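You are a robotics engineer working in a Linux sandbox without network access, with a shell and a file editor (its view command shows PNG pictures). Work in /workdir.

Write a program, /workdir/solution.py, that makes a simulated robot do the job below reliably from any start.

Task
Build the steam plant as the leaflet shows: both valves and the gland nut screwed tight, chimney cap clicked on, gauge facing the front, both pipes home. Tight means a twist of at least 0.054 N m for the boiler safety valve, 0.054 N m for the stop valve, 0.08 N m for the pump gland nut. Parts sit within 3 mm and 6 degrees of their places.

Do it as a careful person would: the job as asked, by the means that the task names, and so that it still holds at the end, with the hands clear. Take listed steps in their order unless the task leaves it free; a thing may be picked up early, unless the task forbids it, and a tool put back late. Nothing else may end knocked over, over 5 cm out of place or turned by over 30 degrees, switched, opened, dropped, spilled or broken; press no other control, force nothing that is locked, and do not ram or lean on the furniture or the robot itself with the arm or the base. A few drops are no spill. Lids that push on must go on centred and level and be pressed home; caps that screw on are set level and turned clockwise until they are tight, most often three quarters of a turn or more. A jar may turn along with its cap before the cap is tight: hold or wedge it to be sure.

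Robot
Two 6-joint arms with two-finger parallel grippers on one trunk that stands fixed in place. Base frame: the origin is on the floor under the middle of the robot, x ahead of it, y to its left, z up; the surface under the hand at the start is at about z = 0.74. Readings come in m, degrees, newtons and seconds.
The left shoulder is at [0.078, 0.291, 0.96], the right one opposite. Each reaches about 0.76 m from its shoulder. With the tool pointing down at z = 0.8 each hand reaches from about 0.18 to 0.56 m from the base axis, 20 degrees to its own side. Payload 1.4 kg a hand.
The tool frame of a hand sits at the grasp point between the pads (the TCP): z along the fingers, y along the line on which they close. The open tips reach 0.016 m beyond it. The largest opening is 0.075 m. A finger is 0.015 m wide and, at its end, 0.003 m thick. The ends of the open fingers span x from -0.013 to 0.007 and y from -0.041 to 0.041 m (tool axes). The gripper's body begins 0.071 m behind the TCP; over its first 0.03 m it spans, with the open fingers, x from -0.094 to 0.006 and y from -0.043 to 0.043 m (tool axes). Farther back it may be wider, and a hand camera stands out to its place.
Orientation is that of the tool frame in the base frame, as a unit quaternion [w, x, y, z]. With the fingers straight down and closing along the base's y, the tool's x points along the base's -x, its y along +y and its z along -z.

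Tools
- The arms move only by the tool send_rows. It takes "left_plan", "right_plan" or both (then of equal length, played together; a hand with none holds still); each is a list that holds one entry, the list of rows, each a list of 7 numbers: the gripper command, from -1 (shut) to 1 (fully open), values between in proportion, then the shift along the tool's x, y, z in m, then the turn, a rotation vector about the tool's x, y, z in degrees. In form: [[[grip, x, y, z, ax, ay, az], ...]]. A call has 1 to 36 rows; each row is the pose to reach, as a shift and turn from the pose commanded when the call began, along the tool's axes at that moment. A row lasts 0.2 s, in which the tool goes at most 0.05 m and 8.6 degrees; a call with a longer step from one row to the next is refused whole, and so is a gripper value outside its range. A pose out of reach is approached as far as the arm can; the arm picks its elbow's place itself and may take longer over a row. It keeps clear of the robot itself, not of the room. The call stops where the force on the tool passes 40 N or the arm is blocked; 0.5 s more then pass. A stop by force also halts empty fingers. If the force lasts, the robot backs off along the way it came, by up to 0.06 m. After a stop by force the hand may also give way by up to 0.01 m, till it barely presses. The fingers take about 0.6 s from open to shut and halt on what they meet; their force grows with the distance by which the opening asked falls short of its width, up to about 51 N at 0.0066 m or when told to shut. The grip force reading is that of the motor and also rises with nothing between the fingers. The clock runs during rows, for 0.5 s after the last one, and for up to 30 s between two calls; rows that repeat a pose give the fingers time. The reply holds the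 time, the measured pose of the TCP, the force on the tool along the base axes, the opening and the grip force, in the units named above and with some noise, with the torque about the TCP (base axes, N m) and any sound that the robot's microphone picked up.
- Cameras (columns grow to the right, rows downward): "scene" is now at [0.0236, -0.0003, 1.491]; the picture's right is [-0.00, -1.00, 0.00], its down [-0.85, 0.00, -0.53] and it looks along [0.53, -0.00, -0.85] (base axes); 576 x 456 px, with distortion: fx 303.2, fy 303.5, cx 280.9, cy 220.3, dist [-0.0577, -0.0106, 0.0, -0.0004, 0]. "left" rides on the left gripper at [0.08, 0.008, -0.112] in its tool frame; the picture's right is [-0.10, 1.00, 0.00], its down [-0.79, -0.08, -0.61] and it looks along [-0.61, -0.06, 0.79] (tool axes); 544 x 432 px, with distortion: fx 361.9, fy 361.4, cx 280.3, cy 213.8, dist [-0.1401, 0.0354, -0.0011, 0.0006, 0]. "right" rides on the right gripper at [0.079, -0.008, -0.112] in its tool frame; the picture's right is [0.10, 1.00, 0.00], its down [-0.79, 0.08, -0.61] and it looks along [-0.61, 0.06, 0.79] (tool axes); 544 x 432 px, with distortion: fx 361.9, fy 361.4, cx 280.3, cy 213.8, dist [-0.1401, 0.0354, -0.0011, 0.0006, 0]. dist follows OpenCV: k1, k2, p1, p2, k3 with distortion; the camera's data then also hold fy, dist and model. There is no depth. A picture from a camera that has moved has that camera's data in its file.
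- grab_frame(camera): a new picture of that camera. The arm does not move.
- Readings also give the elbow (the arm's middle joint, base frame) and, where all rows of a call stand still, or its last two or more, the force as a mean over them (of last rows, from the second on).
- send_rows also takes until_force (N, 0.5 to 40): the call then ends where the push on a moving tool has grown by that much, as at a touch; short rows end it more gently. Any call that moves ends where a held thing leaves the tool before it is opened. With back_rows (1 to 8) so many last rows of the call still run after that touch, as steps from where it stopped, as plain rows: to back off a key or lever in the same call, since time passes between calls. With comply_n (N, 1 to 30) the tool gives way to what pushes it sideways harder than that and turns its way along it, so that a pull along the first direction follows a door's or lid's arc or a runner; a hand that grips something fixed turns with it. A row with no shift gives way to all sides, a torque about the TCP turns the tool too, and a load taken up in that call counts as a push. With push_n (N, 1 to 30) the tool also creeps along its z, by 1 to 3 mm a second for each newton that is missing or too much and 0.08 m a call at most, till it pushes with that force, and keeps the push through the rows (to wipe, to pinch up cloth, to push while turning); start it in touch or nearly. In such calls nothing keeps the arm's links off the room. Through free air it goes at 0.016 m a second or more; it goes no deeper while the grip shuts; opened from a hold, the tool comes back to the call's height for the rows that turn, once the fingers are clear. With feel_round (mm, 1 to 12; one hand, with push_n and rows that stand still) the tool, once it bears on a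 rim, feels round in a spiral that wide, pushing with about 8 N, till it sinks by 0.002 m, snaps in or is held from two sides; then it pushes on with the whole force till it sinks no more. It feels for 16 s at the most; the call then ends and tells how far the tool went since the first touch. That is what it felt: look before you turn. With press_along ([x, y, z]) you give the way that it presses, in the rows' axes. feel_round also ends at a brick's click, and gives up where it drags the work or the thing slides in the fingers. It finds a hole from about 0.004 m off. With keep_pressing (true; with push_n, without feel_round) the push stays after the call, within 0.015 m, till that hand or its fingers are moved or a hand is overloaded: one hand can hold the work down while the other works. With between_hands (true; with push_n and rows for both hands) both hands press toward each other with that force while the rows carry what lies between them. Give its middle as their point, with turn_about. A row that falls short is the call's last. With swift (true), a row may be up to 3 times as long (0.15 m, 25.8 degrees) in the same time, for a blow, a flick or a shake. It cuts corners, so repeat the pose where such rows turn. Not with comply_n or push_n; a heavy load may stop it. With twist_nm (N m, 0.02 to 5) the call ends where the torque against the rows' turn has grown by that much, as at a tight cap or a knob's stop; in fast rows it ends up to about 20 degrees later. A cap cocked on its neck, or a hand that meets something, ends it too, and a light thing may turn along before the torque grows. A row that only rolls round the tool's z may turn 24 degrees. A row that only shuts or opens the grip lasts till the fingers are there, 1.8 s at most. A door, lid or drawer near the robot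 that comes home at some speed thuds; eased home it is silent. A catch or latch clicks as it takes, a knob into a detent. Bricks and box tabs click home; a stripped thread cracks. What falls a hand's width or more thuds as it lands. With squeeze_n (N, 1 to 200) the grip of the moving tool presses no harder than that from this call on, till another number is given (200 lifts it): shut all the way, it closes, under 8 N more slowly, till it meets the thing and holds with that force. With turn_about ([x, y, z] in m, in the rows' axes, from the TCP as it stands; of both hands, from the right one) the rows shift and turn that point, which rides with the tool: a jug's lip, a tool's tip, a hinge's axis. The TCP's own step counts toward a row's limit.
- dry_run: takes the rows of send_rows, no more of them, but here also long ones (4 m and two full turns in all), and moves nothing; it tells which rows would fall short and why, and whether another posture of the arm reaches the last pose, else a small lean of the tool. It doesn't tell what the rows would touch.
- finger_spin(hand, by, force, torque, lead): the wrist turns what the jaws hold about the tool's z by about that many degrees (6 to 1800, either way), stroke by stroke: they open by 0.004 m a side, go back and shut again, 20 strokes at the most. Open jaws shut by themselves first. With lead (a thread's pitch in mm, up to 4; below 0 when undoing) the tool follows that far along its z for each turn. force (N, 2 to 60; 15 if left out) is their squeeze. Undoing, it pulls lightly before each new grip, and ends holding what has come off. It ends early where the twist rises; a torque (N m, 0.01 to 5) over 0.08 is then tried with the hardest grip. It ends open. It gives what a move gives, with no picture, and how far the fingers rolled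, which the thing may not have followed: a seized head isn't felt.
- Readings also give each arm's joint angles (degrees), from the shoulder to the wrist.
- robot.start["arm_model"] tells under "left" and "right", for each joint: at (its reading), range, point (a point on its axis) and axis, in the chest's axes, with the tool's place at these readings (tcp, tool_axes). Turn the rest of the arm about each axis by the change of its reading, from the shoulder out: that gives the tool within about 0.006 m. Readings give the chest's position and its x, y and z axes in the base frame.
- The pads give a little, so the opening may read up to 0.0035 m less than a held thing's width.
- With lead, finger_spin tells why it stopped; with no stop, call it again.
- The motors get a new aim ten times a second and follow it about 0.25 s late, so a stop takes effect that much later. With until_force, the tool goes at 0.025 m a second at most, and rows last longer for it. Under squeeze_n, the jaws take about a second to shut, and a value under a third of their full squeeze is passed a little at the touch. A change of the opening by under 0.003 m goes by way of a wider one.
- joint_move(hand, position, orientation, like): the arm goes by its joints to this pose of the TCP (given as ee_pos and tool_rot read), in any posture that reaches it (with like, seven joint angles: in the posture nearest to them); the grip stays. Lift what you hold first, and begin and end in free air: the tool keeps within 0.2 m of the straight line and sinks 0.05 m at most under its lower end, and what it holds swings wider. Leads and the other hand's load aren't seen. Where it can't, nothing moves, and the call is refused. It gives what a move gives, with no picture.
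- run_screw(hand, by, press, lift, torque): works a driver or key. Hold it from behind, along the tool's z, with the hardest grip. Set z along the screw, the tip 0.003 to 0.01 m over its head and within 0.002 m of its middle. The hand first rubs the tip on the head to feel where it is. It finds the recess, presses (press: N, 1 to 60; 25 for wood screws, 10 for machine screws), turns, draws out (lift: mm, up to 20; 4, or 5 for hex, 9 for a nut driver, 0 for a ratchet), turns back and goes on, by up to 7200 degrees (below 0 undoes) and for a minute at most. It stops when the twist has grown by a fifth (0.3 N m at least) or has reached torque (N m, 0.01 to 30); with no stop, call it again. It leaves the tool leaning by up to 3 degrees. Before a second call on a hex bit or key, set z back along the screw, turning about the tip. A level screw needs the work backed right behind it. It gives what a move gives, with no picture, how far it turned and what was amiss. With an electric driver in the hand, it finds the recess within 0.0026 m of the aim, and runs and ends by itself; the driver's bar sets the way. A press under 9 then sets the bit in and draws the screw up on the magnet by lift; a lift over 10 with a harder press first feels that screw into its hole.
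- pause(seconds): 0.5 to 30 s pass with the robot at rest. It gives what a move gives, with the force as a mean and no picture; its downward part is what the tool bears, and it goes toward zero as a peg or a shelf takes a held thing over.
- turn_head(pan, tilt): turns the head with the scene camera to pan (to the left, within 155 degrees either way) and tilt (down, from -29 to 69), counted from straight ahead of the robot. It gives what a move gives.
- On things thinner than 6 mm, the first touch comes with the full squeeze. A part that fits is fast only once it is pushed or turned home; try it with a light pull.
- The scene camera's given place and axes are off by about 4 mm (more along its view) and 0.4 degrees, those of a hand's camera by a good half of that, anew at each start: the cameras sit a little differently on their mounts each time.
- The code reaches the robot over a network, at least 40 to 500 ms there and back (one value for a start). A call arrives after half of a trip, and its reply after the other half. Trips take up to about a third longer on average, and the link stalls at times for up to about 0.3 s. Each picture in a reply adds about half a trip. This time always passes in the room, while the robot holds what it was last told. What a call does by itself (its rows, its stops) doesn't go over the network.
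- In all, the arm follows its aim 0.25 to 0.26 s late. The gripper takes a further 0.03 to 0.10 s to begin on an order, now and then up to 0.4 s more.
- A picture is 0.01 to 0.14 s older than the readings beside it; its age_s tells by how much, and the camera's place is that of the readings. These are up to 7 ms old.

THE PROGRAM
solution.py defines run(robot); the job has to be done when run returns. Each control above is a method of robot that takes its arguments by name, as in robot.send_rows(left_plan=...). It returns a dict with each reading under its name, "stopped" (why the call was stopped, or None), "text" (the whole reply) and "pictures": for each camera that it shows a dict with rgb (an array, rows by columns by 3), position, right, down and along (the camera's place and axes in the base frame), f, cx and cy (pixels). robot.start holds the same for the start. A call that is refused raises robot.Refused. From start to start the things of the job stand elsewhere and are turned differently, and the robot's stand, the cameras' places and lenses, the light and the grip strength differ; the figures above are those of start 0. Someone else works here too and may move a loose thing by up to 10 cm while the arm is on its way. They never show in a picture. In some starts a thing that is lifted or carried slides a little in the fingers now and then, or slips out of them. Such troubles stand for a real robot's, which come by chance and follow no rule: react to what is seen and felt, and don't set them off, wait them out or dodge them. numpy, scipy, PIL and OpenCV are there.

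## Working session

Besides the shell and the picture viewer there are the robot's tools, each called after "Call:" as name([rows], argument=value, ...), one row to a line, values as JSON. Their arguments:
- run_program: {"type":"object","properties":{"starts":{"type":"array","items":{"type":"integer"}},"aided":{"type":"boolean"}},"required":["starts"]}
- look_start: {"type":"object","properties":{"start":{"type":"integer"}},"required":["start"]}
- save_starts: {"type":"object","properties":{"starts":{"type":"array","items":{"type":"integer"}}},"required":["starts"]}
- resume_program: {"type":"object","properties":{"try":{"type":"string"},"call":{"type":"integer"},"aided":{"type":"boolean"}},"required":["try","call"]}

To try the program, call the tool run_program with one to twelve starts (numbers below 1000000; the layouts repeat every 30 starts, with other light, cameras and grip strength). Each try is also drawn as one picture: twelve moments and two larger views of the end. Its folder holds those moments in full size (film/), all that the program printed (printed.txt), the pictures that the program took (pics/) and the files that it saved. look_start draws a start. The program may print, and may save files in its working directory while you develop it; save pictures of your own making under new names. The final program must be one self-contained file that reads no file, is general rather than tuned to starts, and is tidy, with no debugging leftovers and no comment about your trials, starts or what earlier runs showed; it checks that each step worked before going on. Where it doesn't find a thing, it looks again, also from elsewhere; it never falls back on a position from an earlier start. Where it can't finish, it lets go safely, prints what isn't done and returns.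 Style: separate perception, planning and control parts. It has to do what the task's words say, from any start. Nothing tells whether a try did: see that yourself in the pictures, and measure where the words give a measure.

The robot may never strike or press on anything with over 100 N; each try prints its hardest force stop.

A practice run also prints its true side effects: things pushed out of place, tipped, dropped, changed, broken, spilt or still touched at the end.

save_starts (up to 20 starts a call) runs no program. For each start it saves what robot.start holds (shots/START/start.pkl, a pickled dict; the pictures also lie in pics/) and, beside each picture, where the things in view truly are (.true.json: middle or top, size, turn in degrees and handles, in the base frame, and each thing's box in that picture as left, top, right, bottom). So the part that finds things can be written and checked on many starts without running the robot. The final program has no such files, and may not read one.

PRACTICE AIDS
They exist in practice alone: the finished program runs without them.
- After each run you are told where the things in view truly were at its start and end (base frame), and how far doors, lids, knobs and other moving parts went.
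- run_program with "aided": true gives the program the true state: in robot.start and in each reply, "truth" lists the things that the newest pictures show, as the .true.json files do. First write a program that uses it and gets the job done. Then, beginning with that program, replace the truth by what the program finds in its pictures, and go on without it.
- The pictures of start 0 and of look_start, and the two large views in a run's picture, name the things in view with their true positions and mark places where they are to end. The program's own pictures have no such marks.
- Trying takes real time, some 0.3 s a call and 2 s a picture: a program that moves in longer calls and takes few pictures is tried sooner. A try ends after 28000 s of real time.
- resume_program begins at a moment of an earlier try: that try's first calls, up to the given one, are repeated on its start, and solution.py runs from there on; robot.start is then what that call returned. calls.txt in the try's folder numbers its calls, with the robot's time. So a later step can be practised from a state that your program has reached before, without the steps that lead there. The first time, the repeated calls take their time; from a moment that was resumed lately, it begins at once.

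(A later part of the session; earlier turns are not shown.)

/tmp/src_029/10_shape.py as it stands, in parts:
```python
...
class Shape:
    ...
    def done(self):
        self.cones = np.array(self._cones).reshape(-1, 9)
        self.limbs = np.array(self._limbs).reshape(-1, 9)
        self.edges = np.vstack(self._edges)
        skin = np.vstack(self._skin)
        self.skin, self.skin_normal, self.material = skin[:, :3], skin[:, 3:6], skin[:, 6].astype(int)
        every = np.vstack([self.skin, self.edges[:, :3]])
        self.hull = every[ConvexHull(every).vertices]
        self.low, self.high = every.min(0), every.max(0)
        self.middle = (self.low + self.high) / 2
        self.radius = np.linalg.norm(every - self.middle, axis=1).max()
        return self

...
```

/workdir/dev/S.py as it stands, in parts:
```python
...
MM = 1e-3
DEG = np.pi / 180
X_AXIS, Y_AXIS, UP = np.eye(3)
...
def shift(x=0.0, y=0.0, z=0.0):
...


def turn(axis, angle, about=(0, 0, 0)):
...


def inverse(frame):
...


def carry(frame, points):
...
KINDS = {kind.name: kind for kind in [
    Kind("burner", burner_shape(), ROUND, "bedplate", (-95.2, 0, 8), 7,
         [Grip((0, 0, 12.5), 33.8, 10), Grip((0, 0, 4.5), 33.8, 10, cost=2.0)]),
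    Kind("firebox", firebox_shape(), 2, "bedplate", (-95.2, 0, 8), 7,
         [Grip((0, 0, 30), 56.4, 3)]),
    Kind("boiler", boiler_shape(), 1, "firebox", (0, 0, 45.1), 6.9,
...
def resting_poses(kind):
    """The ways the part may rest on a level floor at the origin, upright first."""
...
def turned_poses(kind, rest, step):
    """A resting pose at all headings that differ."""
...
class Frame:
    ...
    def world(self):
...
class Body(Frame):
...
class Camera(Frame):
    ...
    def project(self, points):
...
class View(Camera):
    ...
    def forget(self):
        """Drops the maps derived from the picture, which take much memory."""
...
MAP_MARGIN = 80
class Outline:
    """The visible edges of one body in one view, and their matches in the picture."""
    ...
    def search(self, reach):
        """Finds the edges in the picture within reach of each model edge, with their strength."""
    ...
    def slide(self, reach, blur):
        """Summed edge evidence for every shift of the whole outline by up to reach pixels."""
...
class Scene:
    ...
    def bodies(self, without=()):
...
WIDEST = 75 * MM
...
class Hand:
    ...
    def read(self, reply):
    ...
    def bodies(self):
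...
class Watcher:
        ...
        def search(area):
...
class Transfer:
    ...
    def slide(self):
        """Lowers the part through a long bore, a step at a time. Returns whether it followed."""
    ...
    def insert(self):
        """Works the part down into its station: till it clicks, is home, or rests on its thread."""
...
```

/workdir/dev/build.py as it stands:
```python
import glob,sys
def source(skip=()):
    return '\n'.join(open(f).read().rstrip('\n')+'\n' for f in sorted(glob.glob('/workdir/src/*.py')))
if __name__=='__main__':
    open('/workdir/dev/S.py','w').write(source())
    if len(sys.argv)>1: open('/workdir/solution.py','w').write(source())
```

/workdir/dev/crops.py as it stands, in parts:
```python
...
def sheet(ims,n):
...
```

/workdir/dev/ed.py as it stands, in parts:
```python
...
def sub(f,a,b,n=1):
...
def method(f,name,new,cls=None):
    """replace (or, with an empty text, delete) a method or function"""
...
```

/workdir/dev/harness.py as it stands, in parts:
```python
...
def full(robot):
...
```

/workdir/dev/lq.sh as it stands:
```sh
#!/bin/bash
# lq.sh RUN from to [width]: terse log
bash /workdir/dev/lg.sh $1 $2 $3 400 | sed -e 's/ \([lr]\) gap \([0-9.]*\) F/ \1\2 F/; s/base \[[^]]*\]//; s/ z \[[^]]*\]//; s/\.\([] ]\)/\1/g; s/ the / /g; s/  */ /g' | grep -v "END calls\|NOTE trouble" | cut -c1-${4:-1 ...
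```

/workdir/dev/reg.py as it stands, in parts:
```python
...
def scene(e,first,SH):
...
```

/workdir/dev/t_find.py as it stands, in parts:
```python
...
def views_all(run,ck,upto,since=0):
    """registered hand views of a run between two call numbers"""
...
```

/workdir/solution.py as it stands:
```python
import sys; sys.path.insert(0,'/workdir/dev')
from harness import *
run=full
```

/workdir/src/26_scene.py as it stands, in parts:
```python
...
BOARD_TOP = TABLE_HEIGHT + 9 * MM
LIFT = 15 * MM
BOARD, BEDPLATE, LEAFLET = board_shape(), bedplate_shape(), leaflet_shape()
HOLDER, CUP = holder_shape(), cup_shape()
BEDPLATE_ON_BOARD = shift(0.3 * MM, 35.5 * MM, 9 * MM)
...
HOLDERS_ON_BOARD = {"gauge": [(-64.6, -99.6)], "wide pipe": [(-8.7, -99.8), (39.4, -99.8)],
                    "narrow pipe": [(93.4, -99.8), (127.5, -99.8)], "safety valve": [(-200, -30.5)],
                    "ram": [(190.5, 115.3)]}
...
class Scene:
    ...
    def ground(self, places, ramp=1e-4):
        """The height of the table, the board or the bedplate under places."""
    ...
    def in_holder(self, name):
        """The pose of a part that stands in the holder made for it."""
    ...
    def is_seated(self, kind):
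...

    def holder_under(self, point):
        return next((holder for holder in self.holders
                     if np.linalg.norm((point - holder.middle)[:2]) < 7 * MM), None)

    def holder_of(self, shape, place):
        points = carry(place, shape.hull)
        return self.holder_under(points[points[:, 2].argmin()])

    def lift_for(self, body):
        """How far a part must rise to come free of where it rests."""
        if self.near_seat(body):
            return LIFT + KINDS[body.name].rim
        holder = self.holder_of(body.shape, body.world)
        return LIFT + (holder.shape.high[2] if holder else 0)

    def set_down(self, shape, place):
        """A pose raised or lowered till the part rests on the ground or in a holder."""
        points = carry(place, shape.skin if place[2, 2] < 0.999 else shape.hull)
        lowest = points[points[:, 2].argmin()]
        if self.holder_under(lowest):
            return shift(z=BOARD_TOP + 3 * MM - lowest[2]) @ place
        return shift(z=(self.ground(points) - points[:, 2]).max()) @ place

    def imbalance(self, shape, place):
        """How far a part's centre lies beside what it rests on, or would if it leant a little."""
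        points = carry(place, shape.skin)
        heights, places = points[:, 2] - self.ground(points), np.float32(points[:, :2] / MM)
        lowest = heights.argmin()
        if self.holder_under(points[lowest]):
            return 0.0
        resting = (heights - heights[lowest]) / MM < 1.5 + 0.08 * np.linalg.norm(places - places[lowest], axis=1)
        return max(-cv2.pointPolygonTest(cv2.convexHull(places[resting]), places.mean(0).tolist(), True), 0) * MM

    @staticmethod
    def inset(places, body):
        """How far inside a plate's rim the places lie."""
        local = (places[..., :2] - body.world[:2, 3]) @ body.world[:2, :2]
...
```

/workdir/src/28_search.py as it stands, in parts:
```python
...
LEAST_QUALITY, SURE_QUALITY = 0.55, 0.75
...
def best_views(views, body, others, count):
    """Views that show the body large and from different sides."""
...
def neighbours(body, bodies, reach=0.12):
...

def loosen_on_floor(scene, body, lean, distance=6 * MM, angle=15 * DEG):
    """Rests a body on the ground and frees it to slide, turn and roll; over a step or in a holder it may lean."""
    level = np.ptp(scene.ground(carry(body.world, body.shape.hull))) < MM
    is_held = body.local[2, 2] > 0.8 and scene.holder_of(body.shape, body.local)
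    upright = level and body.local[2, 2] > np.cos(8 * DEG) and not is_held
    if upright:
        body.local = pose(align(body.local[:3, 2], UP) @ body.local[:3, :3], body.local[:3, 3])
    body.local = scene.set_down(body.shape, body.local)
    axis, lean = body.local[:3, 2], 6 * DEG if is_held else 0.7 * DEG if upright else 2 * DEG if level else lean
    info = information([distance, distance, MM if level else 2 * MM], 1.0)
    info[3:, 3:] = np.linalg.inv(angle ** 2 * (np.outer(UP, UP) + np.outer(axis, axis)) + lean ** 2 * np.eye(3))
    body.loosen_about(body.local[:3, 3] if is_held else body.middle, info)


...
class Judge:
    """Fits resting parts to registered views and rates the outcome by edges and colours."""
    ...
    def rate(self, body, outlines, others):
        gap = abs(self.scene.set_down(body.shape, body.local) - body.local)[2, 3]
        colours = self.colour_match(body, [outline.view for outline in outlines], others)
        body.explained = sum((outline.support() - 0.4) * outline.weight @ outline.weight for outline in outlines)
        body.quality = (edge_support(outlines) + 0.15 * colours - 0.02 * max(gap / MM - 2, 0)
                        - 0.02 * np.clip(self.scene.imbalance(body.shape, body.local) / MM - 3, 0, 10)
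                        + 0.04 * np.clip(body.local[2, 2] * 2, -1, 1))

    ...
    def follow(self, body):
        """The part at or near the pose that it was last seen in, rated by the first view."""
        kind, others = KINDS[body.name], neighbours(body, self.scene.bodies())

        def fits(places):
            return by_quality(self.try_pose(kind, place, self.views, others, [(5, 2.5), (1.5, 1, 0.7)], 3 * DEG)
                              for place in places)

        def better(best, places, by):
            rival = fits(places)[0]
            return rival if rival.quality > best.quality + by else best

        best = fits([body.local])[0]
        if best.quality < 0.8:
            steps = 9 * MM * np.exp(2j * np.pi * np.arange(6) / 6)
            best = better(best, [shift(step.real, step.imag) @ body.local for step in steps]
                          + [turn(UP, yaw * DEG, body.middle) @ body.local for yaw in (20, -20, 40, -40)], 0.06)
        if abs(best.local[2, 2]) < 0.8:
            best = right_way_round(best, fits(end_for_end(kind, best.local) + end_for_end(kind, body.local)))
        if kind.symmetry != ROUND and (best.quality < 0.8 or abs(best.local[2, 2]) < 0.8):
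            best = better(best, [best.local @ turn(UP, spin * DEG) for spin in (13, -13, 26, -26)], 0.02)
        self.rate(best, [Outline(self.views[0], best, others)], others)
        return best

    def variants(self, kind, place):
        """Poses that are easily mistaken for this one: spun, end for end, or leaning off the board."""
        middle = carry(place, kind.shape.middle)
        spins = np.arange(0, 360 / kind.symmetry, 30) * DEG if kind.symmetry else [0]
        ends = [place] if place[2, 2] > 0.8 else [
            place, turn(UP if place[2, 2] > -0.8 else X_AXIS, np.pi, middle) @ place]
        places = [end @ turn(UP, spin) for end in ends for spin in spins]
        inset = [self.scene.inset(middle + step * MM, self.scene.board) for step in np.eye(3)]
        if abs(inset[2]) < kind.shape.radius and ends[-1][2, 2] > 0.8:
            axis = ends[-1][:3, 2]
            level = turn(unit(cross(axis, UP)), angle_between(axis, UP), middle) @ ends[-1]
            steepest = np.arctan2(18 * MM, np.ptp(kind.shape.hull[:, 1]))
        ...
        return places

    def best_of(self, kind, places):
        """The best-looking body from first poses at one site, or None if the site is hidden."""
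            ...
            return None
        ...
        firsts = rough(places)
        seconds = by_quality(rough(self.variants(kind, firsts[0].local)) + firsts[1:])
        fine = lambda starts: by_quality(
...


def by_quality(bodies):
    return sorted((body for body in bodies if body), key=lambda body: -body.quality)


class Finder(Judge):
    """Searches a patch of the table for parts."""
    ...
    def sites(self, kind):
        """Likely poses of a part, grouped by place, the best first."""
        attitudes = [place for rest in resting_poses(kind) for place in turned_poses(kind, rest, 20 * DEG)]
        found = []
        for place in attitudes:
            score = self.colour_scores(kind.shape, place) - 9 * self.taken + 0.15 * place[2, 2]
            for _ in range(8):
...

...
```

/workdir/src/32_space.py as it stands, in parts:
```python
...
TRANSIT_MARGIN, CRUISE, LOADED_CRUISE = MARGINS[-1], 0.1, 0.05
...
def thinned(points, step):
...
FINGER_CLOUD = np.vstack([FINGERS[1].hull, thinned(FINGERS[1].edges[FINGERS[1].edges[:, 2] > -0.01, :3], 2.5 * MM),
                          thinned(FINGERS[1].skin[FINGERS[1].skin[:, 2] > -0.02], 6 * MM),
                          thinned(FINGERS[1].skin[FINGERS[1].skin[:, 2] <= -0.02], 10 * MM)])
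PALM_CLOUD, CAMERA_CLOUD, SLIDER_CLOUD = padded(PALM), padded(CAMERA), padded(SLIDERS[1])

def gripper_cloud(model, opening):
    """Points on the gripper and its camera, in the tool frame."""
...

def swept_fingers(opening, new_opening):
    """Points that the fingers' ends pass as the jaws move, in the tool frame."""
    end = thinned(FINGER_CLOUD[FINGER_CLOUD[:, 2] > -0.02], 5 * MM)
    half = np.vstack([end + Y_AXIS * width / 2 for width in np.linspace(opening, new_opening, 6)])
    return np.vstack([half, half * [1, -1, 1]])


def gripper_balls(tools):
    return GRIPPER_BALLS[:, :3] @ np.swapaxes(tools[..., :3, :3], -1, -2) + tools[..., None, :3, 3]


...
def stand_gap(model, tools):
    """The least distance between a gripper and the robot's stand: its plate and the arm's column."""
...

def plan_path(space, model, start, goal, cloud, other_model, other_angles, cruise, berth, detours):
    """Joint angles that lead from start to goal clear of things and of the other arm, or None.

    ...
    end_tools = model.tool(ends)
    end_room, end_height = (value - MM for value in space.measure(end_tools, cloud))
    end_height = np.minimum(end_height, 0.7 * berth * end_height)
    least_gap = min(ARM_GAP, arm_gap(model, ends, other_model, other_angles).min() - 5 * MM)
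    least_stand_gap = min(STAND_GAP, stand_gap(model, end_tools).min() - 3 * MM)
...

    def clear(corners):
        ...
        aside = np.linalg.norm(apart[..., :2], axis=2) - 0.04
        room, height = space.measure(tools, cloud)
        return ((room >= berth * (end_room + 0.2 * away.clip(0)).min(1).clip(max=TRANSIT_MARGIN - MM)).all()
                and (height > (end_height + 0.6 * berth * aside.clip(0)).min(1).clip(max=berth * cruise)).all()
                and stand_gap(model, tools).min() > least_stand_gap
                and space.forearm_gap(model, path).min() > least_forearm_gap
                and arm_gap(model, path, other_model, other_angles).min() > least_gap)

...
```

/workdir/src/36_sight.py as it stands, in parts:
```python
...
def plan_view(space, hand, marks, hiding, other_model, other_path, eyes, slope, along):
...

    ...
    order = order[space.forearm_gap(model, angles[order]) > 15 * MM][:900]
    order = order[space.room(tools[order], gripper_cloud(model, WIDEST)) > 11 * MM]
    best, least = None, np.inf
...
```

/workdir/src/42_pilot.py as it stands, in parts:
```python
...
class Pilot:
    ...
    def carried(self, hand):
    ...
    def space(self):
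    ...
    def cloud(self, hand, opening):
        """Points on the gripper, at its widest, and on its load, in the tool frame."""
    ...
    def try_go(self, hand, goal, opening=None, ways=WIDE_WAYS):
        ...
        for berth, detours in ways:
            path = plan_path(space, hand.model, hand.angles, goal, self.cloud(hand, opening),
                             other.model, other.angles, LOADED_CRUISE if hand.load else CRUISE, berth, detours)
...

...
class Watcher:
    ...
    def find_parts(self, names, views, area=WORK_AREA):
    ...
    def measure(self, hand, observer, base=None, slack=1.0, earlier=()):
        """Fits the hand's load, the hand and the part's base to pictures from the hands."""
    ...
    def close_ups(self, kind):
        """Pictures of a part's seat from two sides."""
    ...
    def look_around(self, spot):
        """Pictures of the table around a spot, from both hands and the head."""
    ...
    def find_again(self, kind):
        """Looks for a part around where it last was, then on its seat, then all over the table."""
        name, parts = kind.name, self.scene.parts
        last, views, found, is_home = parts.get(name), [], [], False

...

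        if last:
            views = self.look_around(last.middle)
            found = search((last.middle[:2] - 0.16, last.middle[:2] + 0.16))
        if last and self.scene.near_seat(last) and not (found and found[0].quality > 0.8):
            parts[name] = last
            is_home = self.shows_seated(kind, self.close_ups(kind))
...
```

```bash
cd /workdir; cat > /tmp/e.py <<'E'
import sys; sys.path.insert(0,'/workdir/dev')
from ed import *
sub('10_shape.py','''        self.hull = every[ConvexHull(every).vertices]
''','''        hull = ConvexHull(every)
        self.hull, self.planes = every[hull.vertices], np.unique(hull.equations.round(3), axis=0)
''')
sub('26_scene.py','''LIFT = 15 * MM
''','''LIFT = 15 * MM
BOILER_TOP, BOILER_TOP_RADIUS = 87.3 * MM, 27 * MM
''')
method('26_scene.py','holder_under','')
method('26_scene.py','holder_of','''
    def holder_of(self, shape, place):
        """The holder that a part stands in, if any."""
        points = carry(place, shape.hull)
        foot = points[points[:, 2].argmin()]
        return next((holder for holder in self.holders
                     if place[2, 2] > 0.8 and np.linalg.norm((foot - holder.middle)[:2]) < 7 * MM), None)

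    def ledges(self):
        """The middles and radii of the flat tops that a part may fall onto."""
        ledges = [(carry(holder.world, UP * holder.shape.high[2]), holder.shape.high[0] - MM)
                  for holder in self.holders]
        if self.is_seated(KINDS["boiler"]):
            ledges.append((carry(self.parts["boiler"].world, UP * BOILER_TOP), BOILER_TOP_RADIUS))
        return ledges

    def rises(self, shape, place):
        """By how much a part must rise to rest in its holder, or else on the ground and on each ledge under it."""
        points = carry(place, shape.skin if place[2, 2] < 0.999 else shape.hull)
        if self.holder_of(shape, place):
            return np.array([BOARD_TOP + 3 * MM - points[:, 2].min()])
        rises = [(self.ground(points) - points[:, 2]).max()]
        for middle, radius in self.ledges():
            if np.linalg.norm((carry(place, shape.middle) - middle)[:2]) < shape.radius + radius:
                skin = carry(place, shape.skin) - middle
                over = skin[np.hypot(*skin[:, :2].T) < radius, 2]
                rises += [max(-over.min(), rises[0])] if len(over) else []
        return np.array(rises)

    def is_perched(self, shape, place):
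        return abs(self.rises(shape, place)).argmin() > 0
''')
method('26_scene.py','set_down','''
    def set_down(self, shape, place):
        """A pose raised or lowered to the nearest height at which the part rests."""
        return shift(z=min(self.rises(shape, place), key=abs)) @ place
''')
sub('26_scene.py','''        points = carry(place, shape.skin)
        heights, places = points[:, 2] - self.ground(points), np.float32(points[:, :2] / MM)
        lowest = heights.argmin()
        if self.holder_under(points[lowest]):
            return 0.0
''','''        if self.holder_of(shape, place) or self.is_perched(shape, place):
            return 0.0
        points = carry(place, shape.skin)
        heights, places = points[:, 2] - self.ground(points), np.float32(points[:, :2] / MM)
        lowest = heights.argmin()
''')
sub('28_search.py','''    level = np.ptp(scene.ground(carry(body.world, body.shape.hull))) < MM
    is_held = body.local[2, 2] > 0.8 and scene.holder_of(body.shape, body.local)
''','''    level = (np.ptp(scene.ground(carry(body.world, body.shape.hull))) < MM
             and not scene.is_perched(body.shape, body.local))
    is_held = scene.holder_of(body.shape, body.local)
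''')
sub('28_search.py','''def loosen_on_floor(''','''def overlap(body, others):
    """The share of a body that lies within other parts."""
    points = carry(body.world, body.shape.skin[::len(body.shape.skin) // 40])
    inside = np.zeros(len(points), bool)
    for other in others:
        if other.name in KINDS and np.linalg.norm(other.middle - body.middle) < other.shape.radius + body.shape.radius:
            planes = other.shape.planes
            inside |= (carry(inverse(other.world), points) @ planes[:, :3].T + planes[:, 3]).max(1) < -MM
    return inside.mean()


def loosen_on_floor(''')
sub('28_search.py','''                        + 0.04 * np.clip(body.local[2, 2] * 2, -1, 1))''','''                        - 0.6 * max(overlap(body, others) - 0.25, 0) + 0.04 * np.clip(body.local[2, 2] * 2, -1, 1))''')
sub('28_search.py','''        best = fits([body.local])[0]
''','''        best = fits([body.local])[0]
        best = better(best, self.stepped(kind, best.local, self.views[0]), 0.03)
''')
sub('28_search.py','''            rival = fits(places)[0]
            return rival if rival.quality > best.quality + by else best
''','''            rivals = fits(places)
            return rivals[0] if rivals and rivals[0].quality > best.quality + by else best
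''')
sub('28_search.py','''    def variants(self, kind, place):''','''    def stepped(self, kind, place, view):
        """Poses that look alike in a view, but rest on top of a holder instead of beside it, or the reverse."""
        middle = carry(place, kind.shape.middle)
        sight, sign = view.world[:3, 3] - middle, -1 if self.scene.is_perched(kind.shape, place) else 1
        heights = {holder.shape.high[2] for holder in self.scene.holders if place[2, 2] < 0.8
                   and np.linalg.norm((holder.middle - middle)[:2]) < kind.shape.radius + 10 * MM}
        return [shift(*(sign * share * height * sight / sight[2])) @ place for height in heights for share in (0.6, 1)]

    def variants(self, kind, place):''')
sub('28_search.py','''        seconds = by_quality(rough(self.variants(kind, firsts[0].local)) + firsts[1:])''','''        seconds = by_quality(firsts[1:] + rough(self.variants(kind, firsts[0].local)
                                                + self.stepped(kind, firsts[0].local, views[0])))''')
sub('28_search.py','''        attitudes = [place for rest in resting_poses(kind) for place in turned_poses(kind, rest, 20 * DEG)]
        found = []
        for place in attitudes:
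''','''        found = []
        for place in attitudes(kind):
''')
sub('28_search.py','''def by_quality(bodies):''','''def attitudes(kind):
    return [place for rest in resting_poses(kind) for place in turned_poses(kind, rest, 20 * DEG)]


def by_quality(bodies):''')
method('28_search.py','find','''
    def on_boiler(self, kind):
        """Likely poses of a part that has fallen onto the boiler, by its edges alone."""
        top, reach, found = self.scene.ledges()[-1][0], MAP_MARGIN, []
        steps = np.array([(x, y, 0) for x, y in itertools.product(range(-26, 27), repeat=2)
                          if 10 < np.hypot(x, y) < 27]) * MM
        views = best_views(self.views, Body(kind.name, kind.shape, shift(*top)), [], 3)
        for place in attitudes(kind) if views else []:
            body, scores = Body(kind.name, kind.shape, shift(*top) @ place), 0
            for view in views:
                outline = Outline(view, body)
                u, v = np.int32(view.project(body.middle + steps) - view.project(body.middle) + reach + 0.5).T
                scores += outline.slide(reach, 1.5)[v.clip(0, 2 * reach), u.clip(0, 2 * reach)] / (len(outline) + 50)
            found += [(scores[i], shift(*steps[i]) @ body.local) for i in [np.argmax(scores)]]
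        for view in views:
            view.forget()
        return [place for _, place in sorted(found, key=lambda entry: -entry[0])[:8]]

    def find(self, kind):
        """The best-looking pose of a part, or None if nothing looks like it."""
        sites = self.sites(kind)
        if kind.name in HOLDERS_ON_BOARD:
            leans = [turn(axis, angle * DEG) for axis in (X_AXIS, Y_AXIS) for angle in (14, -14)]
            sites.insert(1, [self.scene.in_holder(kind.name) @ lean for lean in [np.eye(4), *leans]])
        found = []
        for count, places in enumerate(sites, 1):
            found = by_quality(found + [self.best_of(kind, places)])
            if found and found[0].quality > max(1.05 - 0.07 * count, SURE_QUALITY):
                return found[0]
        places = self.scene.is_seated(KINDS["boiler"]) and self.on_boiler(kind)
        found = by_quality(found + [places and self.best_of(kind, places)])
        return found[0] if found and found[0].quality > LEAST_QUALITY else None
''')
# transit
sub('32_space.py','''def swept_fingers(opening, new_opening):
    """Points that the fingers' ends pass as the jaws move, in the tool frame."""
    end = thinned(FINGER_CLOUD[FINGER_CLOUD[:, 2] > -0.02], 5 * MM)
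    half = np.vstack([end + Y_AXIS * width / 2 for width in np.linspace(opening, new_opening, 6)])
    return np.vstack([half, half * [1, -1, 1]])
''','''def swept_fingers(opening, new_opening):
    """Points that the fingers pass as the jaws move, in the tool frame."""
    half = np.vstack([PAD_CLOUD + Y_AXIS * width / 2 for width in np.linspace(opening, new_opening, 6)])
    return np.vstack([half, half * [1, -1, 1]])


def solid_cloud(model, opening):
    """Points on the gripper and between its fingers, in the tool frame."""
    return np.vstack([gripper_cloud(model, opening), swept_fingers(0, opening)])
''')
sub('32_space.py','''PALM_CLOUD, CAMERA_CLOUD''','''PAD_CLOUD = np.vstack([thinned(FINGER_CLOUD[FINGER_CLOUD[:, 2] > -0.02], 6 * MM),
                       thinned(FINGER_CLOUD[(FINGER_CLOUD[:, 2] <= -0.02) & (FINGER_CLOUD[:, 1] < MM)], 12 * MM)])
PALM_CLOUD, CAMERA_CLOUD''')
sub('32_space.py','''def plan_path(space, model, start, goal, cloud, other_model, other_angles, cruise, berth, detours):''','''def plan_path(space, model, start, goal, clouds, other_model, other_angles, cruise, berth, detours):''')
sub('32_space.py','''    end_room, end_height = (value - MM for value in space.measure(end_tools, cloud))
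    end_height = np.minimum(end_height, 0.7 * berth * end_height)
''','''    at_ends = [np.array(space.measure(end_tools, cloud)) - MM for cloud in clouds]
''')
sub('32_space.py','''        room, height = space.measure(tools, cloud)
        return ((room >= berth * (end_room + 0.2 * away.clip(0)).min(1).clip(max=TRANSIT_MARGIN - MM)).all()
                and (height > (end_height + 0.6 * berth * aside.clip(0)).min(1).clip(max=berth * cruise)).all()
                and stand_gap(model, tools).min() > least_stand_gap
''','''        for cloud, (end_room, end_height) in zip(clouds, at_ends):
            room, height = space.measure(tools, cloud)
            least_room = berth * (end_room + 0.2 * away.clip(0)).min(1).clip(max=TRANSIT_MARGIN - MM)
            least_height = np.minimum(end_height, 0.7 * berth * end_height) + 0.6 * berth * aside.clip(0)
            if (room < least_room).any() or (height <= least_height.min(1).clip(max=berth * cruise)).any():
                return False
        return (stand_gap(model, tools).min() > least_stand_gap
''')
sub('36_sight.py','gripper_cloud(model, WIDEST)) > 11','solid_cloud(model, WIDEST)) > 11')
method('42_pilot.py','cloud','''
    def clouds(self, hand, opening):
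        """Points on the gripper, at its widest, and on its load; and points between its fingers."""
        widest = max(hand.opening, opening or 0)
        loads = [carry(inverse(hand.pose) @ body.world, thinned(body.shape.skin, 5 * MM))
                 for body in self.carried(hand)]
        return np.vstack([gripper_cloud(hand.model, widest), *loads]), swept_fingers(0, widest)
''')
sub('42_pilot.py','self.cloud(hand, opening)','self.clouds(hand, opening)')
E
python3 /tmp/e.py; python3 dev/build.py; cat > /tmp/a.py <<'E'
from t_find import *
from viz import *
print(len(PAD_CLOUD),len(gripper_cloud.__code__.co_code),[len(k.shape.planes) for k in KINDS.values()])
def fresh(B):
    for n,b in B.scene.parts.items(): b.shape=KINDS[n].shape
for run,ck,name,spans in ('030_start131',725,'cap',[(565,578),(565,611),(612,645),(646,660)]),('030_start118',605,'gauge',[(414,428),(414,462),(463,497),(502,515)]):
  for a,z in spans:
    B,vs=views_all(run,ck,z,a); fresh(B); t=time.time()
    B.watcher.doubted=[]
    B.watcher.find_parts([name],vs); b=B.scene.parts.get(name)
    print(run,a,z,len(vs),b and (b.middle*1e3,round(b.quality,2),b.world[:3,2]),round(time.time()-t,1))
for ck in 579,581,583,585:
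    B,vs=views_all('030_start118',ck,ck+2,ck); fresh(B); b=B.scene.parts['gauge']
    for v in vs: v.screens=[]
    f=Judge(B.scene,vs).follow(b); print(ck,b.middle*1e3,f.middle*1e3,f.quality,f.world[:3,1])
E
dev/py /tmp/a.py
```

```text
69 242 [256, 167, 388, 331, 300, 407, 317, 580, 236, 166, 193, 163, 503, 511, 466, 434]
030_start131 565 578 4 None 4.3
030_start131 565 611 18 None 8.1
030_start131 612 645 14 (array([595.78, 123.42, 904.47]), np.float64(0.83), array([ 0.99, -0.03,  0.16])) 7.5
030_start131 646 660 5 (array([454.67, -82.14, 759.03]), np.float64(0.64), array([0.24, 0.12, 0.96])) 3.7
030_start118 414 428 4 (array([474.27, 281.91, 898.72]), np.float64(0.57), array([-0.08, -0.76,  0.64])) 10.1
030_start118 414 462 18 None 14.8
030_start118 463 497 14 None 14.1
030_start118 502 515 4 None 9.3
579 [327.12 233.75 760.5 ] [325.61 232.47 768.84] 0.9491244524944014 [ 0.01  0.   -1.  ]
581 [331.14 236.95 757.24] [325.5  232.31 769.36] 0.9184174082698345 [ 0.03  0.01 -1.  ]
583 [326.04 232.6  767.32] [325.65 232.51 769.67] 0.9557657339552109 [ 0.06 -0.01 -1.  ]
585 [327.7  232.48 757.25] [325.81 232.38 768.68] 1.0249757417256422 [ 0.05 -0.05 -1.  ]
```

```bash
cd /workdir; cat > /tmp/e.py <<'E'
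import sys; sys.path.insert(0,'/workdir/dev')
from ed import *
method('28_search.py','on_boiler','''
    def on_ledge(self, kind, top):
        """Likely poses of a part that has fallen onto a ledge, by its edges alone."""
        steps = np.array([(x, y, 0) for x, y in itertools.product(range(-26, 27), repeat=2) if np.hypot(x, y) < 27])
        probe = Body(kind.name, kind.shape, shift(*top))
        views, found = best_views(self.views, probe, neighbours(probe, self.scene.bodies()), 4), []
        for place in attitudes(kind) if views else []:
            body, scores = Body(kind.name, kind.shape, shift(*top) @ place), 0
            for view in views:
                moves = view.project(body.middle + steps * MM) - view.project(body.middle)
                reach, outline = int(min(abs(moves).max() + 1, MAP_MARGIN)), Outline(view, body)
                u, v = np.int32(moves + reach + 0.5).clip(0, 2 * reach).T
                scores += outline.slide(reach, 1.5)[v, u] / (len(outline) + 50)
            for _ in range(2):
                best = scores.argmax()
                found.append((scores[best], shift(*steps[best] * MM) @ body.local))
                scores[np.linalg.norm(steps - steps[best], axis=1) < 10] = -9
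        for view in views:
            view.forget()
        return [place for _, place in sorted(found, key=lambda entry: -entry[0])[:10]]
''')
sub('28_search.py','''        places = self.scene.is_seated(KINDS["boiler"]) and self.on_boiler(kind)
        found = by_quality(found + [places and self.best_of(kind, places)])
''','''        for top, radius in self.scene.ledges():
            is_own = kind.name in HOLDERS_ON_BOARD and abs(self.scene.in_holder(kind.name)[:3, 3] - top).max() < 0.03
            places = (is_own or radius == BOILER_TOP_RADIUS) and self.on_ledge(kind, top)
            found = by_quality(found + [places and self.best_of(kind, places)])
''')
E
python3 /tmp/e.py; python3 dev/build.py; cat > /tmp/a.py <<'E'
from t_find import *
from viz import *
def fresh(B):
    for n,b in B.scene.parts.items(): b.shape=KINDS[n].shape
_o=Finder.on_ledge
def o(s,k,top):
    r=_o(s,k,top); print('   ',[(carry(p,k.shape.middle)*1e3).round().tolist() for p in r[:4]]); return r
Finder.on_ledge=o
for run,ck,name,spans in ('030_start131',725,'cap',[(565,578),(565,611),(612,645),(646,660)]),('030_start118',605,'gauge',[(414,428),(414,462),(463,497),(502,515)]):
  for a,z in spans:
    B,vs=views_all(run,ck,z,a); fresh(B); t=time.time()
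    B.watcher.doubted=[]
    B.watcher.find_parts([name],vs); b=B.scene.parts.get(name)
    print(run,a,z,len(vs),b and (b.middle*1e3,round(b.quality,2),b.world[:3,2]),round(time.time()-t,1))
E
dev/py /tmp/a.py
```

```text
    [[627.0, 129.0, 902.0], [631.0, 127.0, 902.0], [632.0, 126.0, 897.0], [635.0, 124.0, 902.0]]
030_start131 565 578 4 None 4.5
    [[607.0, 124.0, 902.0], [622.0, 120.0, 902.0], [604.0, 124.0, 902.0], [602.0, 124.0, 902.0]]
030_start131 565 611 18 None 8.6
    [[603.0, 124.0, 902.0], [592.0, 106.0, 902.0], [605.0, 123.0, 902.0], [604.0, 122.0, 902.0]]
030_start131 612 645 14 (array([601.53, 123.17, 902.73]), np.float64(0.87), array([-0.96,  0.01,  0.27])) 7.7
    []
030_start131 646 660 5 (array([454.67, -82.14, 759.03]), np.float64(0.64), array([0.24, 0.12, 0.96])) 3.9
    [[326.0, 232.0, 767.0], [326.0, 233.0, 767.0], [326.0, 236.0, 767.0], [327.0, 228.0, 767.0]]
    [[472.0, 284.0, 901.0], [471.0, 249.0, 901.0], [466.0, 266.0, 901.0], [459.0, 258.0, 901.0]]
030_start118 414 428 4 (array([325.39, 232.06, 769.34]), np.float64(0.93), array([ 0.99,  0.13, -0.01])) 12.8
    [[326.0, 231.0, 767.0], [327.0, 228.0, 767.0], [327.0, 239.0, 767.0], [325.0, 236.0, 767.0]]
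    [[473.0, 281.0, 901.0], [472.0, 281.0, 901.0], [469.0, 258.0, 896.0], [472.0, 255.0, 901.0]]
030_start118 414 462 18 (array([325.37, 232.03, 769.31]), np.float64(0.92), array([ 0.99,  0.14, -0.01])) 17.7
    [[326.0, 231.0, 767.0], [327.0, 235.0, 767.0], [327.0, 238.0, 767.0], [327.0, 227.0, 767.0]]
    [[469.0, 243.0, 917.0], [474.0, 258.0, 896.0], [469.0, 243.0, 917.0], [470.0, 261.0, 896.0]]
030_start118 463 497 14 (array([325.51, 232.06, 769.31]), np.float64(0.93), array([0.99, 0.14, 0.01])) 19.3
    [[341.0, 221.0, 767.0], [341.0, 221.0, 767.0], [333.0, 222.0, 767.0], [338.0, 222.0, 767.0]]
    [[485.0, 282.0, 901.0], [487.0, 263.0, 901.0], [487.0, 283.0, 901.0], [465.0, 242.0, 896.0]]
030_start118 502 515 4 (array([325.35, 231.88, 769.34]), np.float64(0.95), array([ 0.99,  0.13, -0.02])) 11.9
```

```bash
cd /workdir; cat > /tmp/e.py <<'E'
import sys; sys.path.insert(0,'/workdir/dev')
from ed import *
sub('42_pilot.py','''            views = self.look_around(last.middle)
''','''            views = self.look_around(last.middle)
            if self.scene.is_seated(boiler) and np.linalg.norm((last.middle - parts["boiler"].middle)[:2]) < 0.08:
                views += self.close_ups(boiler)
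''')
sub('42_pilot.py','''        name, parts = kind.name, self.scene.parts
''','''        name, parts, boiler = kind.name, self.scene.parts, KINDS["boiler"]
''')
E
python3 /tmp/e.py; bash dev/lq.sh 030_start133 405 500 190 | grep -v "^\[[0-9]*\] [0-9]* [lr]\(0.0\|74.7\|75.0\) F" | cut -c1-190 | head -70
```

```text
[405] CONFIRM stop valve True q 0.75 base q [0.63, 0.88] [0.6 0.3 -0.3 0.5 -1.2 -0] TRUE [0.519, 0.145, 0.908] yaw -70.0 tilt 0
[405] === LEG gauge left final pick 15@34 put 10@-1 width 31 
[406] 6 l42.6 F[1 -0 0] tcp-part[-19.5 -13.1 86.9] 
[407] sight gauge q 1.00 moved [-0.2 0.1 -0.2]
[408] 4 l42.6 F[1 -1 1] tcp-part[-5.4 -4.4 27.6] 
[409] sight gauge q 0.92 moved [-0.3 0.1 0.1]
[410] 2 l42.6 F[-1 1 1] tcp-part[-5.3 -2.1 18] 
[411] 2 l42.6 F[1 -0 -0] tcp-part[-1.3 -0.1 5.6] 
[412] 2 l42.6 F[-0 -0 1] tcp-part[-1.4 0.6 -2.2] 
[413] 2 l42.6 F[-1 1 -1] tcp-part[-0.4 1.7 -0.8] 
[414] 2 l42.6 F[-0 1 0] tcp-part[1 -0.5 1.1] 
[415] 2 l42.6 F[1 -1 1] tcp-part[0.4 -0.8 0.1] 
[416] 1 l30.2 F[1 -1 1] tcp-part[0.1 -0.8 -0.1] 
[417] 3 l30.2 F[-0 2 -1] off[-99.3 -27.4 -92.7] rot[10.1 -0.7 1] 
[418] 6 r74.9 F[-0 1 1] 
[419] 2 r74.9 F[0 -0 1] 
[420] 9 l30.2 F[-5 1 -2] off[-0.9 1.1 22.6] rot[0.2 0.2 -0] 
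[422] measure gauge q 0.62 in hand [2.2 -0.5 -0.5] [1.7 -2 0.8] [0.74, 0.85] l30.2 F[-5 1 -2] off[-1.3 -1.5 23.1] rot[-1.4 -1.8 -1.1] TRUE [0.48, 0.163, 0.921] yaw -91.0 tilt 10
[423] 2 l30.2 F[-7 2 -2] off[0 -0.7 17.6] rot[-0.2 0 0] 
[424] 2 l30.2 F[2 -0 -0] off[-0.8 1.1 11.7] rot[-0.2 0.4 0.1] 
[425] 3 l30.2 F[2 -1 3] off[-0.6 0.4 9.9] rot[-0.2 0.3 0] 
[426] 20 l30.2 F[2 -1 3] off[0 2.3 9.2] rot[0.5 0.1 0.2] 
[428] measure gauge q 0.67 in hand [-0.1 0.2 0] [1.8 -0.6 -0.9] [0.74, 0.83] l30.2 F[2 -1 3] off[0.5 1.6 9.4] rot[-1.6 -0.4 1] TRUE [0.482, 0.167, 0.907] yaw -89.0 tilt 8
[429] 20 l30.2 F[4 -1 -0] off[1.3 3.4 2.7] rot[1 0.4 0.4] 
[430] 10 l30.2 F[-0 -0 4] off[1 3.4 -0.2] rot[0.5 -0.3 -0.2] 
[431] 2 l30.2 F[2 1 2] off[1.2 2.7 0.8] rot[0.6 -0.4 -0.3] 
[433] measure gauge q 0.68 in hand [-0.1 0.1 0.1] [0.6 -0.2 -0.2] [0.73, 0.84] l30.2 F[2 1 2] off[1.7 3.4 0.5] rot[0 -0.6 -0.3] TRUE [0.483, 0.168, 0.898] yaw -91.0 tilt 6
[434] 10 l30.2 F[2 1 6] off[1.6 3.1 -0.3] rot[0.3 -0.2 -0.1] 
[435] 2 l30.2 F[-3 2 0] off[1.5 3.2 0.3] rot[0.3 -0.1 0] 
[437] measure gauge q 0.70 in hand [-0 0.1 0] [0.4 0.1 -0] [0.71, 0.83] l30.2 F[-3 2 0] off[1.6 3.1 0.5] rot[-0.1 -0 0] TRUE [0.483, 0.167, 0.898] yaw -90.0 tilt 6
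[438] 10 l30.2 F[1 1 5] off[1.6 3.2 0] rot[0.4 -0.4 -0.2] 
[439] 2 l30.2 F[-2 1 0] off[1.5 2.8 0.8] rot[0.4 -0.4 -0.3] 
[441] measure gauge q 0.70 in hand [-0.1 0 0.1] [0.3 0.1 -0.1] [0.72, 0.82] l30.2 F[-2 1 0] off[1.5 2.9 0.4] rot[0.1 -0.4 -0.2] TRUE [0.483, 0.167, 0.898] yaw -90.0 tilt 6
[442] 10 l30.2 F[-1 1 3] off[1.7 2.9 -0.6] rot[0.5 -0.3 -0.1] 
[443] 2 l30.2 F[-1 0 -0] off[1.5 3.4 -0] rot[0.5 -0.1 -0.2] 
[445] measure gauge q 0.69 in hand [-0 0 0.1] [0.3 0 0] [0.73, 0.83] l30.2 F[-1 0 -0] off[1.5 2.8 0.3] rot[0.1 -0.2 -0.2] TRUE [0.483, 0.167, 0.898] yaw -90.0 tilt 5
[446] 10 l30.2 F[-1 -0 4] off[1.7 2.8 -0.2] rot[0.4 -0.4 -0.3] 
[447] 2 l30.2 F[-1 1 0] off[1.4 3 0.7] rot[0.4 -0.4 -0.2] 
[449] measure gauge q 0.70 in hand [-0 0 0] [0.2 -0.2 -0] [0.72, 0.83] l30.2 F[-1 1 0] off[1.6 2.7 0.3] rot[0.1 -0.5 -0.2] TRUE [0.483, 0.167, 0.898] yaw -90.0 tilt 5
[450] 10 l30.2 F[-0 1 3] off[1.8 3 -0.6] rot[0.3 -0.2 -0.1] 
[451] 2 l30.2 F[-1 0 0] off[1.6 2.7 0] rot[0.3 -0.2 -0.2] 
[453] measure gauge q 0.69 in hand [0.1 0 -0.1] [0.1 -0.1 -0] [0.71, 0.84] l30.2 F[-1 0 0] off[1.5 2.7 0.3] rot[0.2 -0.2 -0.2] TRUE [0.483, 0.167, 0.898] yaw -90.0 tilt 5
[454] 10 l30.2 F[-1 1 3] off[1.7 2.3 -0.4] rot[0.3 -0.4 -0.2] 
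[455] 2 l30.2 F[2 -0 1] off[1.7 2.8 0.6] rot[0.3 -0.5 -0] 
[457] measure gauge q 0.69 in hand [-0.1 -0 0.1] [0 -0 -0] [0.72, 0.84] l30.2 F[2 -0 1] off[1.6 2.6 0.2] rot[0.2 -0.4 0] TRUE [0.483, 0.167, 0.898] yaw -90.0 tilt 5
[458] 10 l30.2 F[0 0 5] off[1.6 2.7 -0.6] rot[0.4 -0.2 -0.1] 
[459] 2 l30.2 F[1 0 1] off[1.5 2.5 0.3] rot[0.4 -0.2 -0.2] 
[461] measure gauge q 0.69 in hand [-0 0 0] [0.1 -0.2 -0] [0.71, 0.84] l30.2 F[1 0 1] off[1.8 2.6 0.3] rot[0.2 -0.4 -0.2] TRUE [0.483, 0.167, 0.898] yaw -90.0 tilt 5
[461] TROUBLE gauge does not go in TRUE [0.483, 0.167, 0.898] yaw -90.0 tilt 5 
[462] 3 l30.2 F[-3 1 -2] off[2.7 3.2 22.4] rot[0.2 -0.5 -0] 
[463] 18 r74.9 F[2 1 1] 
[465] 27 r74.9 F[-1 -2 0]
[466] CONFIRM firebox True q 0.83 base q [0.88, 0.92] [0.3 -0.3 -0.2 0.3 -0.4 -0.7] TRUE [0.519, 0.165, 0.783] yaw 89.0 tilt 0
[466] CONFIRM boiler True q 0.83 base q [0.82, 0.75] [0.3 -0.8 0.2 -0 -0.1 -0.8] TRUE [0.519, 0.156, 0.852] yaw -91.0 tilt 0 
[466] CONFIRM safety valve True q 0.68 base q [0.64, 0.79] [0.2 -0 -0.5 1.3 0.2 -0] TRUE [0.519, 0.184, 0.909] yaw -51.0 tilt 0 
[466] CONFIRM stop valve True q 0.76 base q [0.64, 0.79] [0.2 -1.1 0.3 -0.4 0 -0] TRUE [0.519, 0.145, 0.908] yaw -69.0 tilt 0 
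[466] NOTE review [] 
[466] === LEG gauge left [0.38 0.13 0.75] pick 9@39 put 9@11 width 31 
[467] 6 r74.9 F[1 1 -1] 
[468] 11 l30.2 F[1 -0 1] off[1 -0.2 20.9] rot[0.1 0 0.1] 
[470] measure gauge q 0.64 in hand [0.3 0.5 -0.3] [3.6 0.4 -0.3] base l30.2 F[1 -0 1] off[-0.9 -1 21] rot[-2.7 2.1 0.2] TRUE [0.385, 0.135, 0.801] yaw -119.0 tilt 5
[471] 3 l30.2 F[1 -1 -1] off[-1.2 0.3 15] rot[-0.2 0.2 -0.1] 
[472] 2 l30.2 F[-3 1 0] off[-0.5 -0.1 11.8] rot[-0.2 0.2 -0.1] 
[473] 3 l30.2 F[0 0 0] off[0.1 -0.2 8.3] rot[-0.3 0.1 -0] 
[474] 20 l30.2 F[-0 0 0] off[1.2 1.5 5.3] rot[0.1 -0 0.1] 
[475] 11 l30.2 F[-1 -1 -0] off[0.9 0.7 1.3] rot[-0.1 -0.2 -0.2] 
[477] measure gauge q 0.70 in hand [0.1 0 -0.1] [-0.1 -0.3 -0.3] base l30.2 F[-1 -1 -0] off[0.8 -0.2 1.6] rot[-0.1 -0.4 -0.1] TRUE [0.386, 0.135, 0.781] yaw -120.0 tilt 3
[478] 10 l30.2 F[0 0 -1] off[0.9 0.2 0.4] rot[-0.1 -0.4 -0.4] 
[480] measure gauge q 0.69 in hand [-0 -0 0] [-0.1 0 -0.1] base l30.2 F[0 0 -1] off[0.9 -0.1 0.3] rot[-0 -0.4 -0.3] TRUE [0.386, 0.135, 0.78] yaw -120.0 tilt 3
[481] 2 l30.2 F[0 -0 -1] off[1.3 0.1 0.4] rot[-0.1 -0.4 -0.3] 
```

```bash
cd /workdir; ls runs/030_start133/m | grep -i "gauge\|hand" | tr '\n' ' '; python3 dev/pic.py 030_start133 409 421 422 427 436 437
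```

```text
461_gauge.jpg 484_gauge.jpg 515_gauge.jpg hand399.pkl 
```

View /tmp/v.jpg

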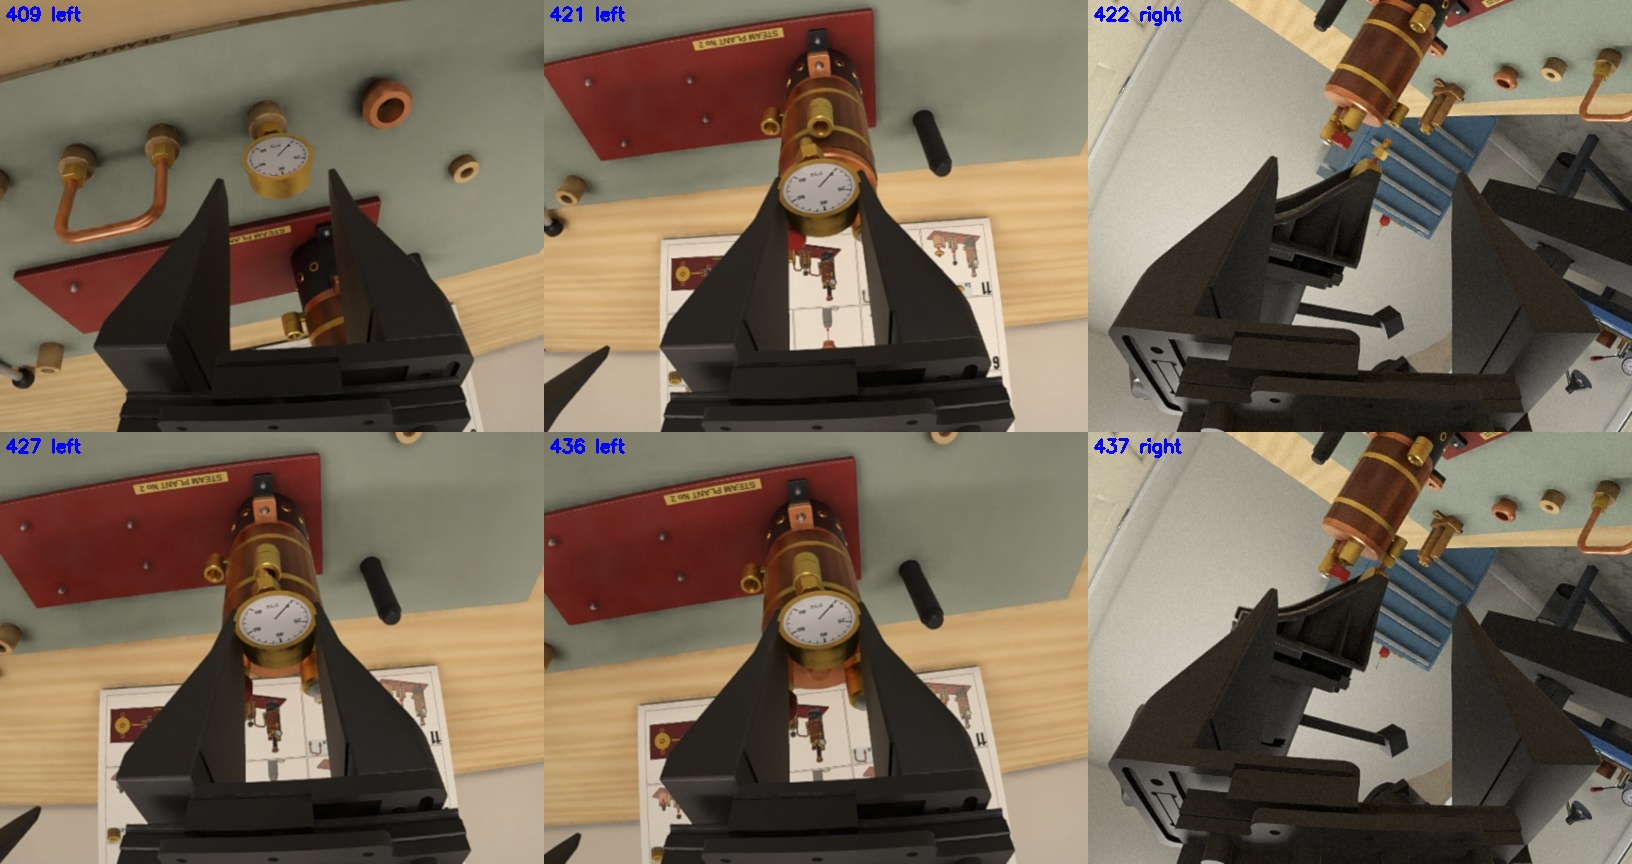

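```bash
cd /workdir; python3 dev/build.py; cat > /tmp/a.py <<'E'
from t_find import *
from viz import *
ims=[]
for run,ck,a,z in ('030_start133',405,408,409),('030_start118',398,402,403),('030_start118',585,586,587),('030_start118',591,594,595),('030_start97',306,309,311),('030_start93',None,0,0),('030_start148',None,0,0),('030_start94',None,0,0):
    if ck is None:
        L=open(f'/workdir/runs/{run}/log.txt').read(); ck=int(re.search(r'\[(\d+)\] === LEG gauge',L).group(1)); z=int(re.findall(r'\[(\d+)\] sight gauge',L)[1]); a=z-1
    B,vs=views_all(run,ck,z,a)
    for n,b in B.scene.parts.items(): b.shape=KINDS[n].shape
    if not vs: continue
    v=vs[-1]; v.screens=[]; b=Judge(B.scene,[v]).follow(B.scene.parts['gauge'])
    g=np.stack(np.meshgrid(np.linspace(-20,20,320),np.linspace(20,-30,400)),-1)
    p=np.dstack([g[...,0],np.full(g.shape[:2],-7),g[...,1]+39.4])*MM
    px=np.float32(v.project(carry(b.world,p.reshape(-1,3))).reshape(400,320,2))
    im=cv2.remap(v.image,px,None,cv2.INTER_CUBIC)[...,::-1].copy()
    for ang in (-135,): cv2.line(im,(160,160),(int(160+150*np.cos(ang*DEG)),int(160-150*np.sin(ang*DEG))),(0,255,0),1)
    cv2.line(im,(160,160),(160,400),(0,255,0),1)
    ims.append(im); print(run,b.quality,b.world[2,2])
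cv2.imwrite('/tmp/v.jpg',sheet(ims,4))
E
dev/py /tmp/a.py
```

```text
030_start133 0.9135348139299796 0.9882829682570838
030_start118 0.9795462776498659 0.9910703493591057
030_start118 0.9859158322807392 0.05842481702008164
030_start118 0.821336361361217 -0.011713010079018744
030_start97 1.014402736262195 0.9999648761020541
030_start93 0.8603862069122026 0.007485302084527117
030_start148 0.9169901071925123 0.99117869298676
030_start94 0.9688116372994722 0.9999954686924121
```

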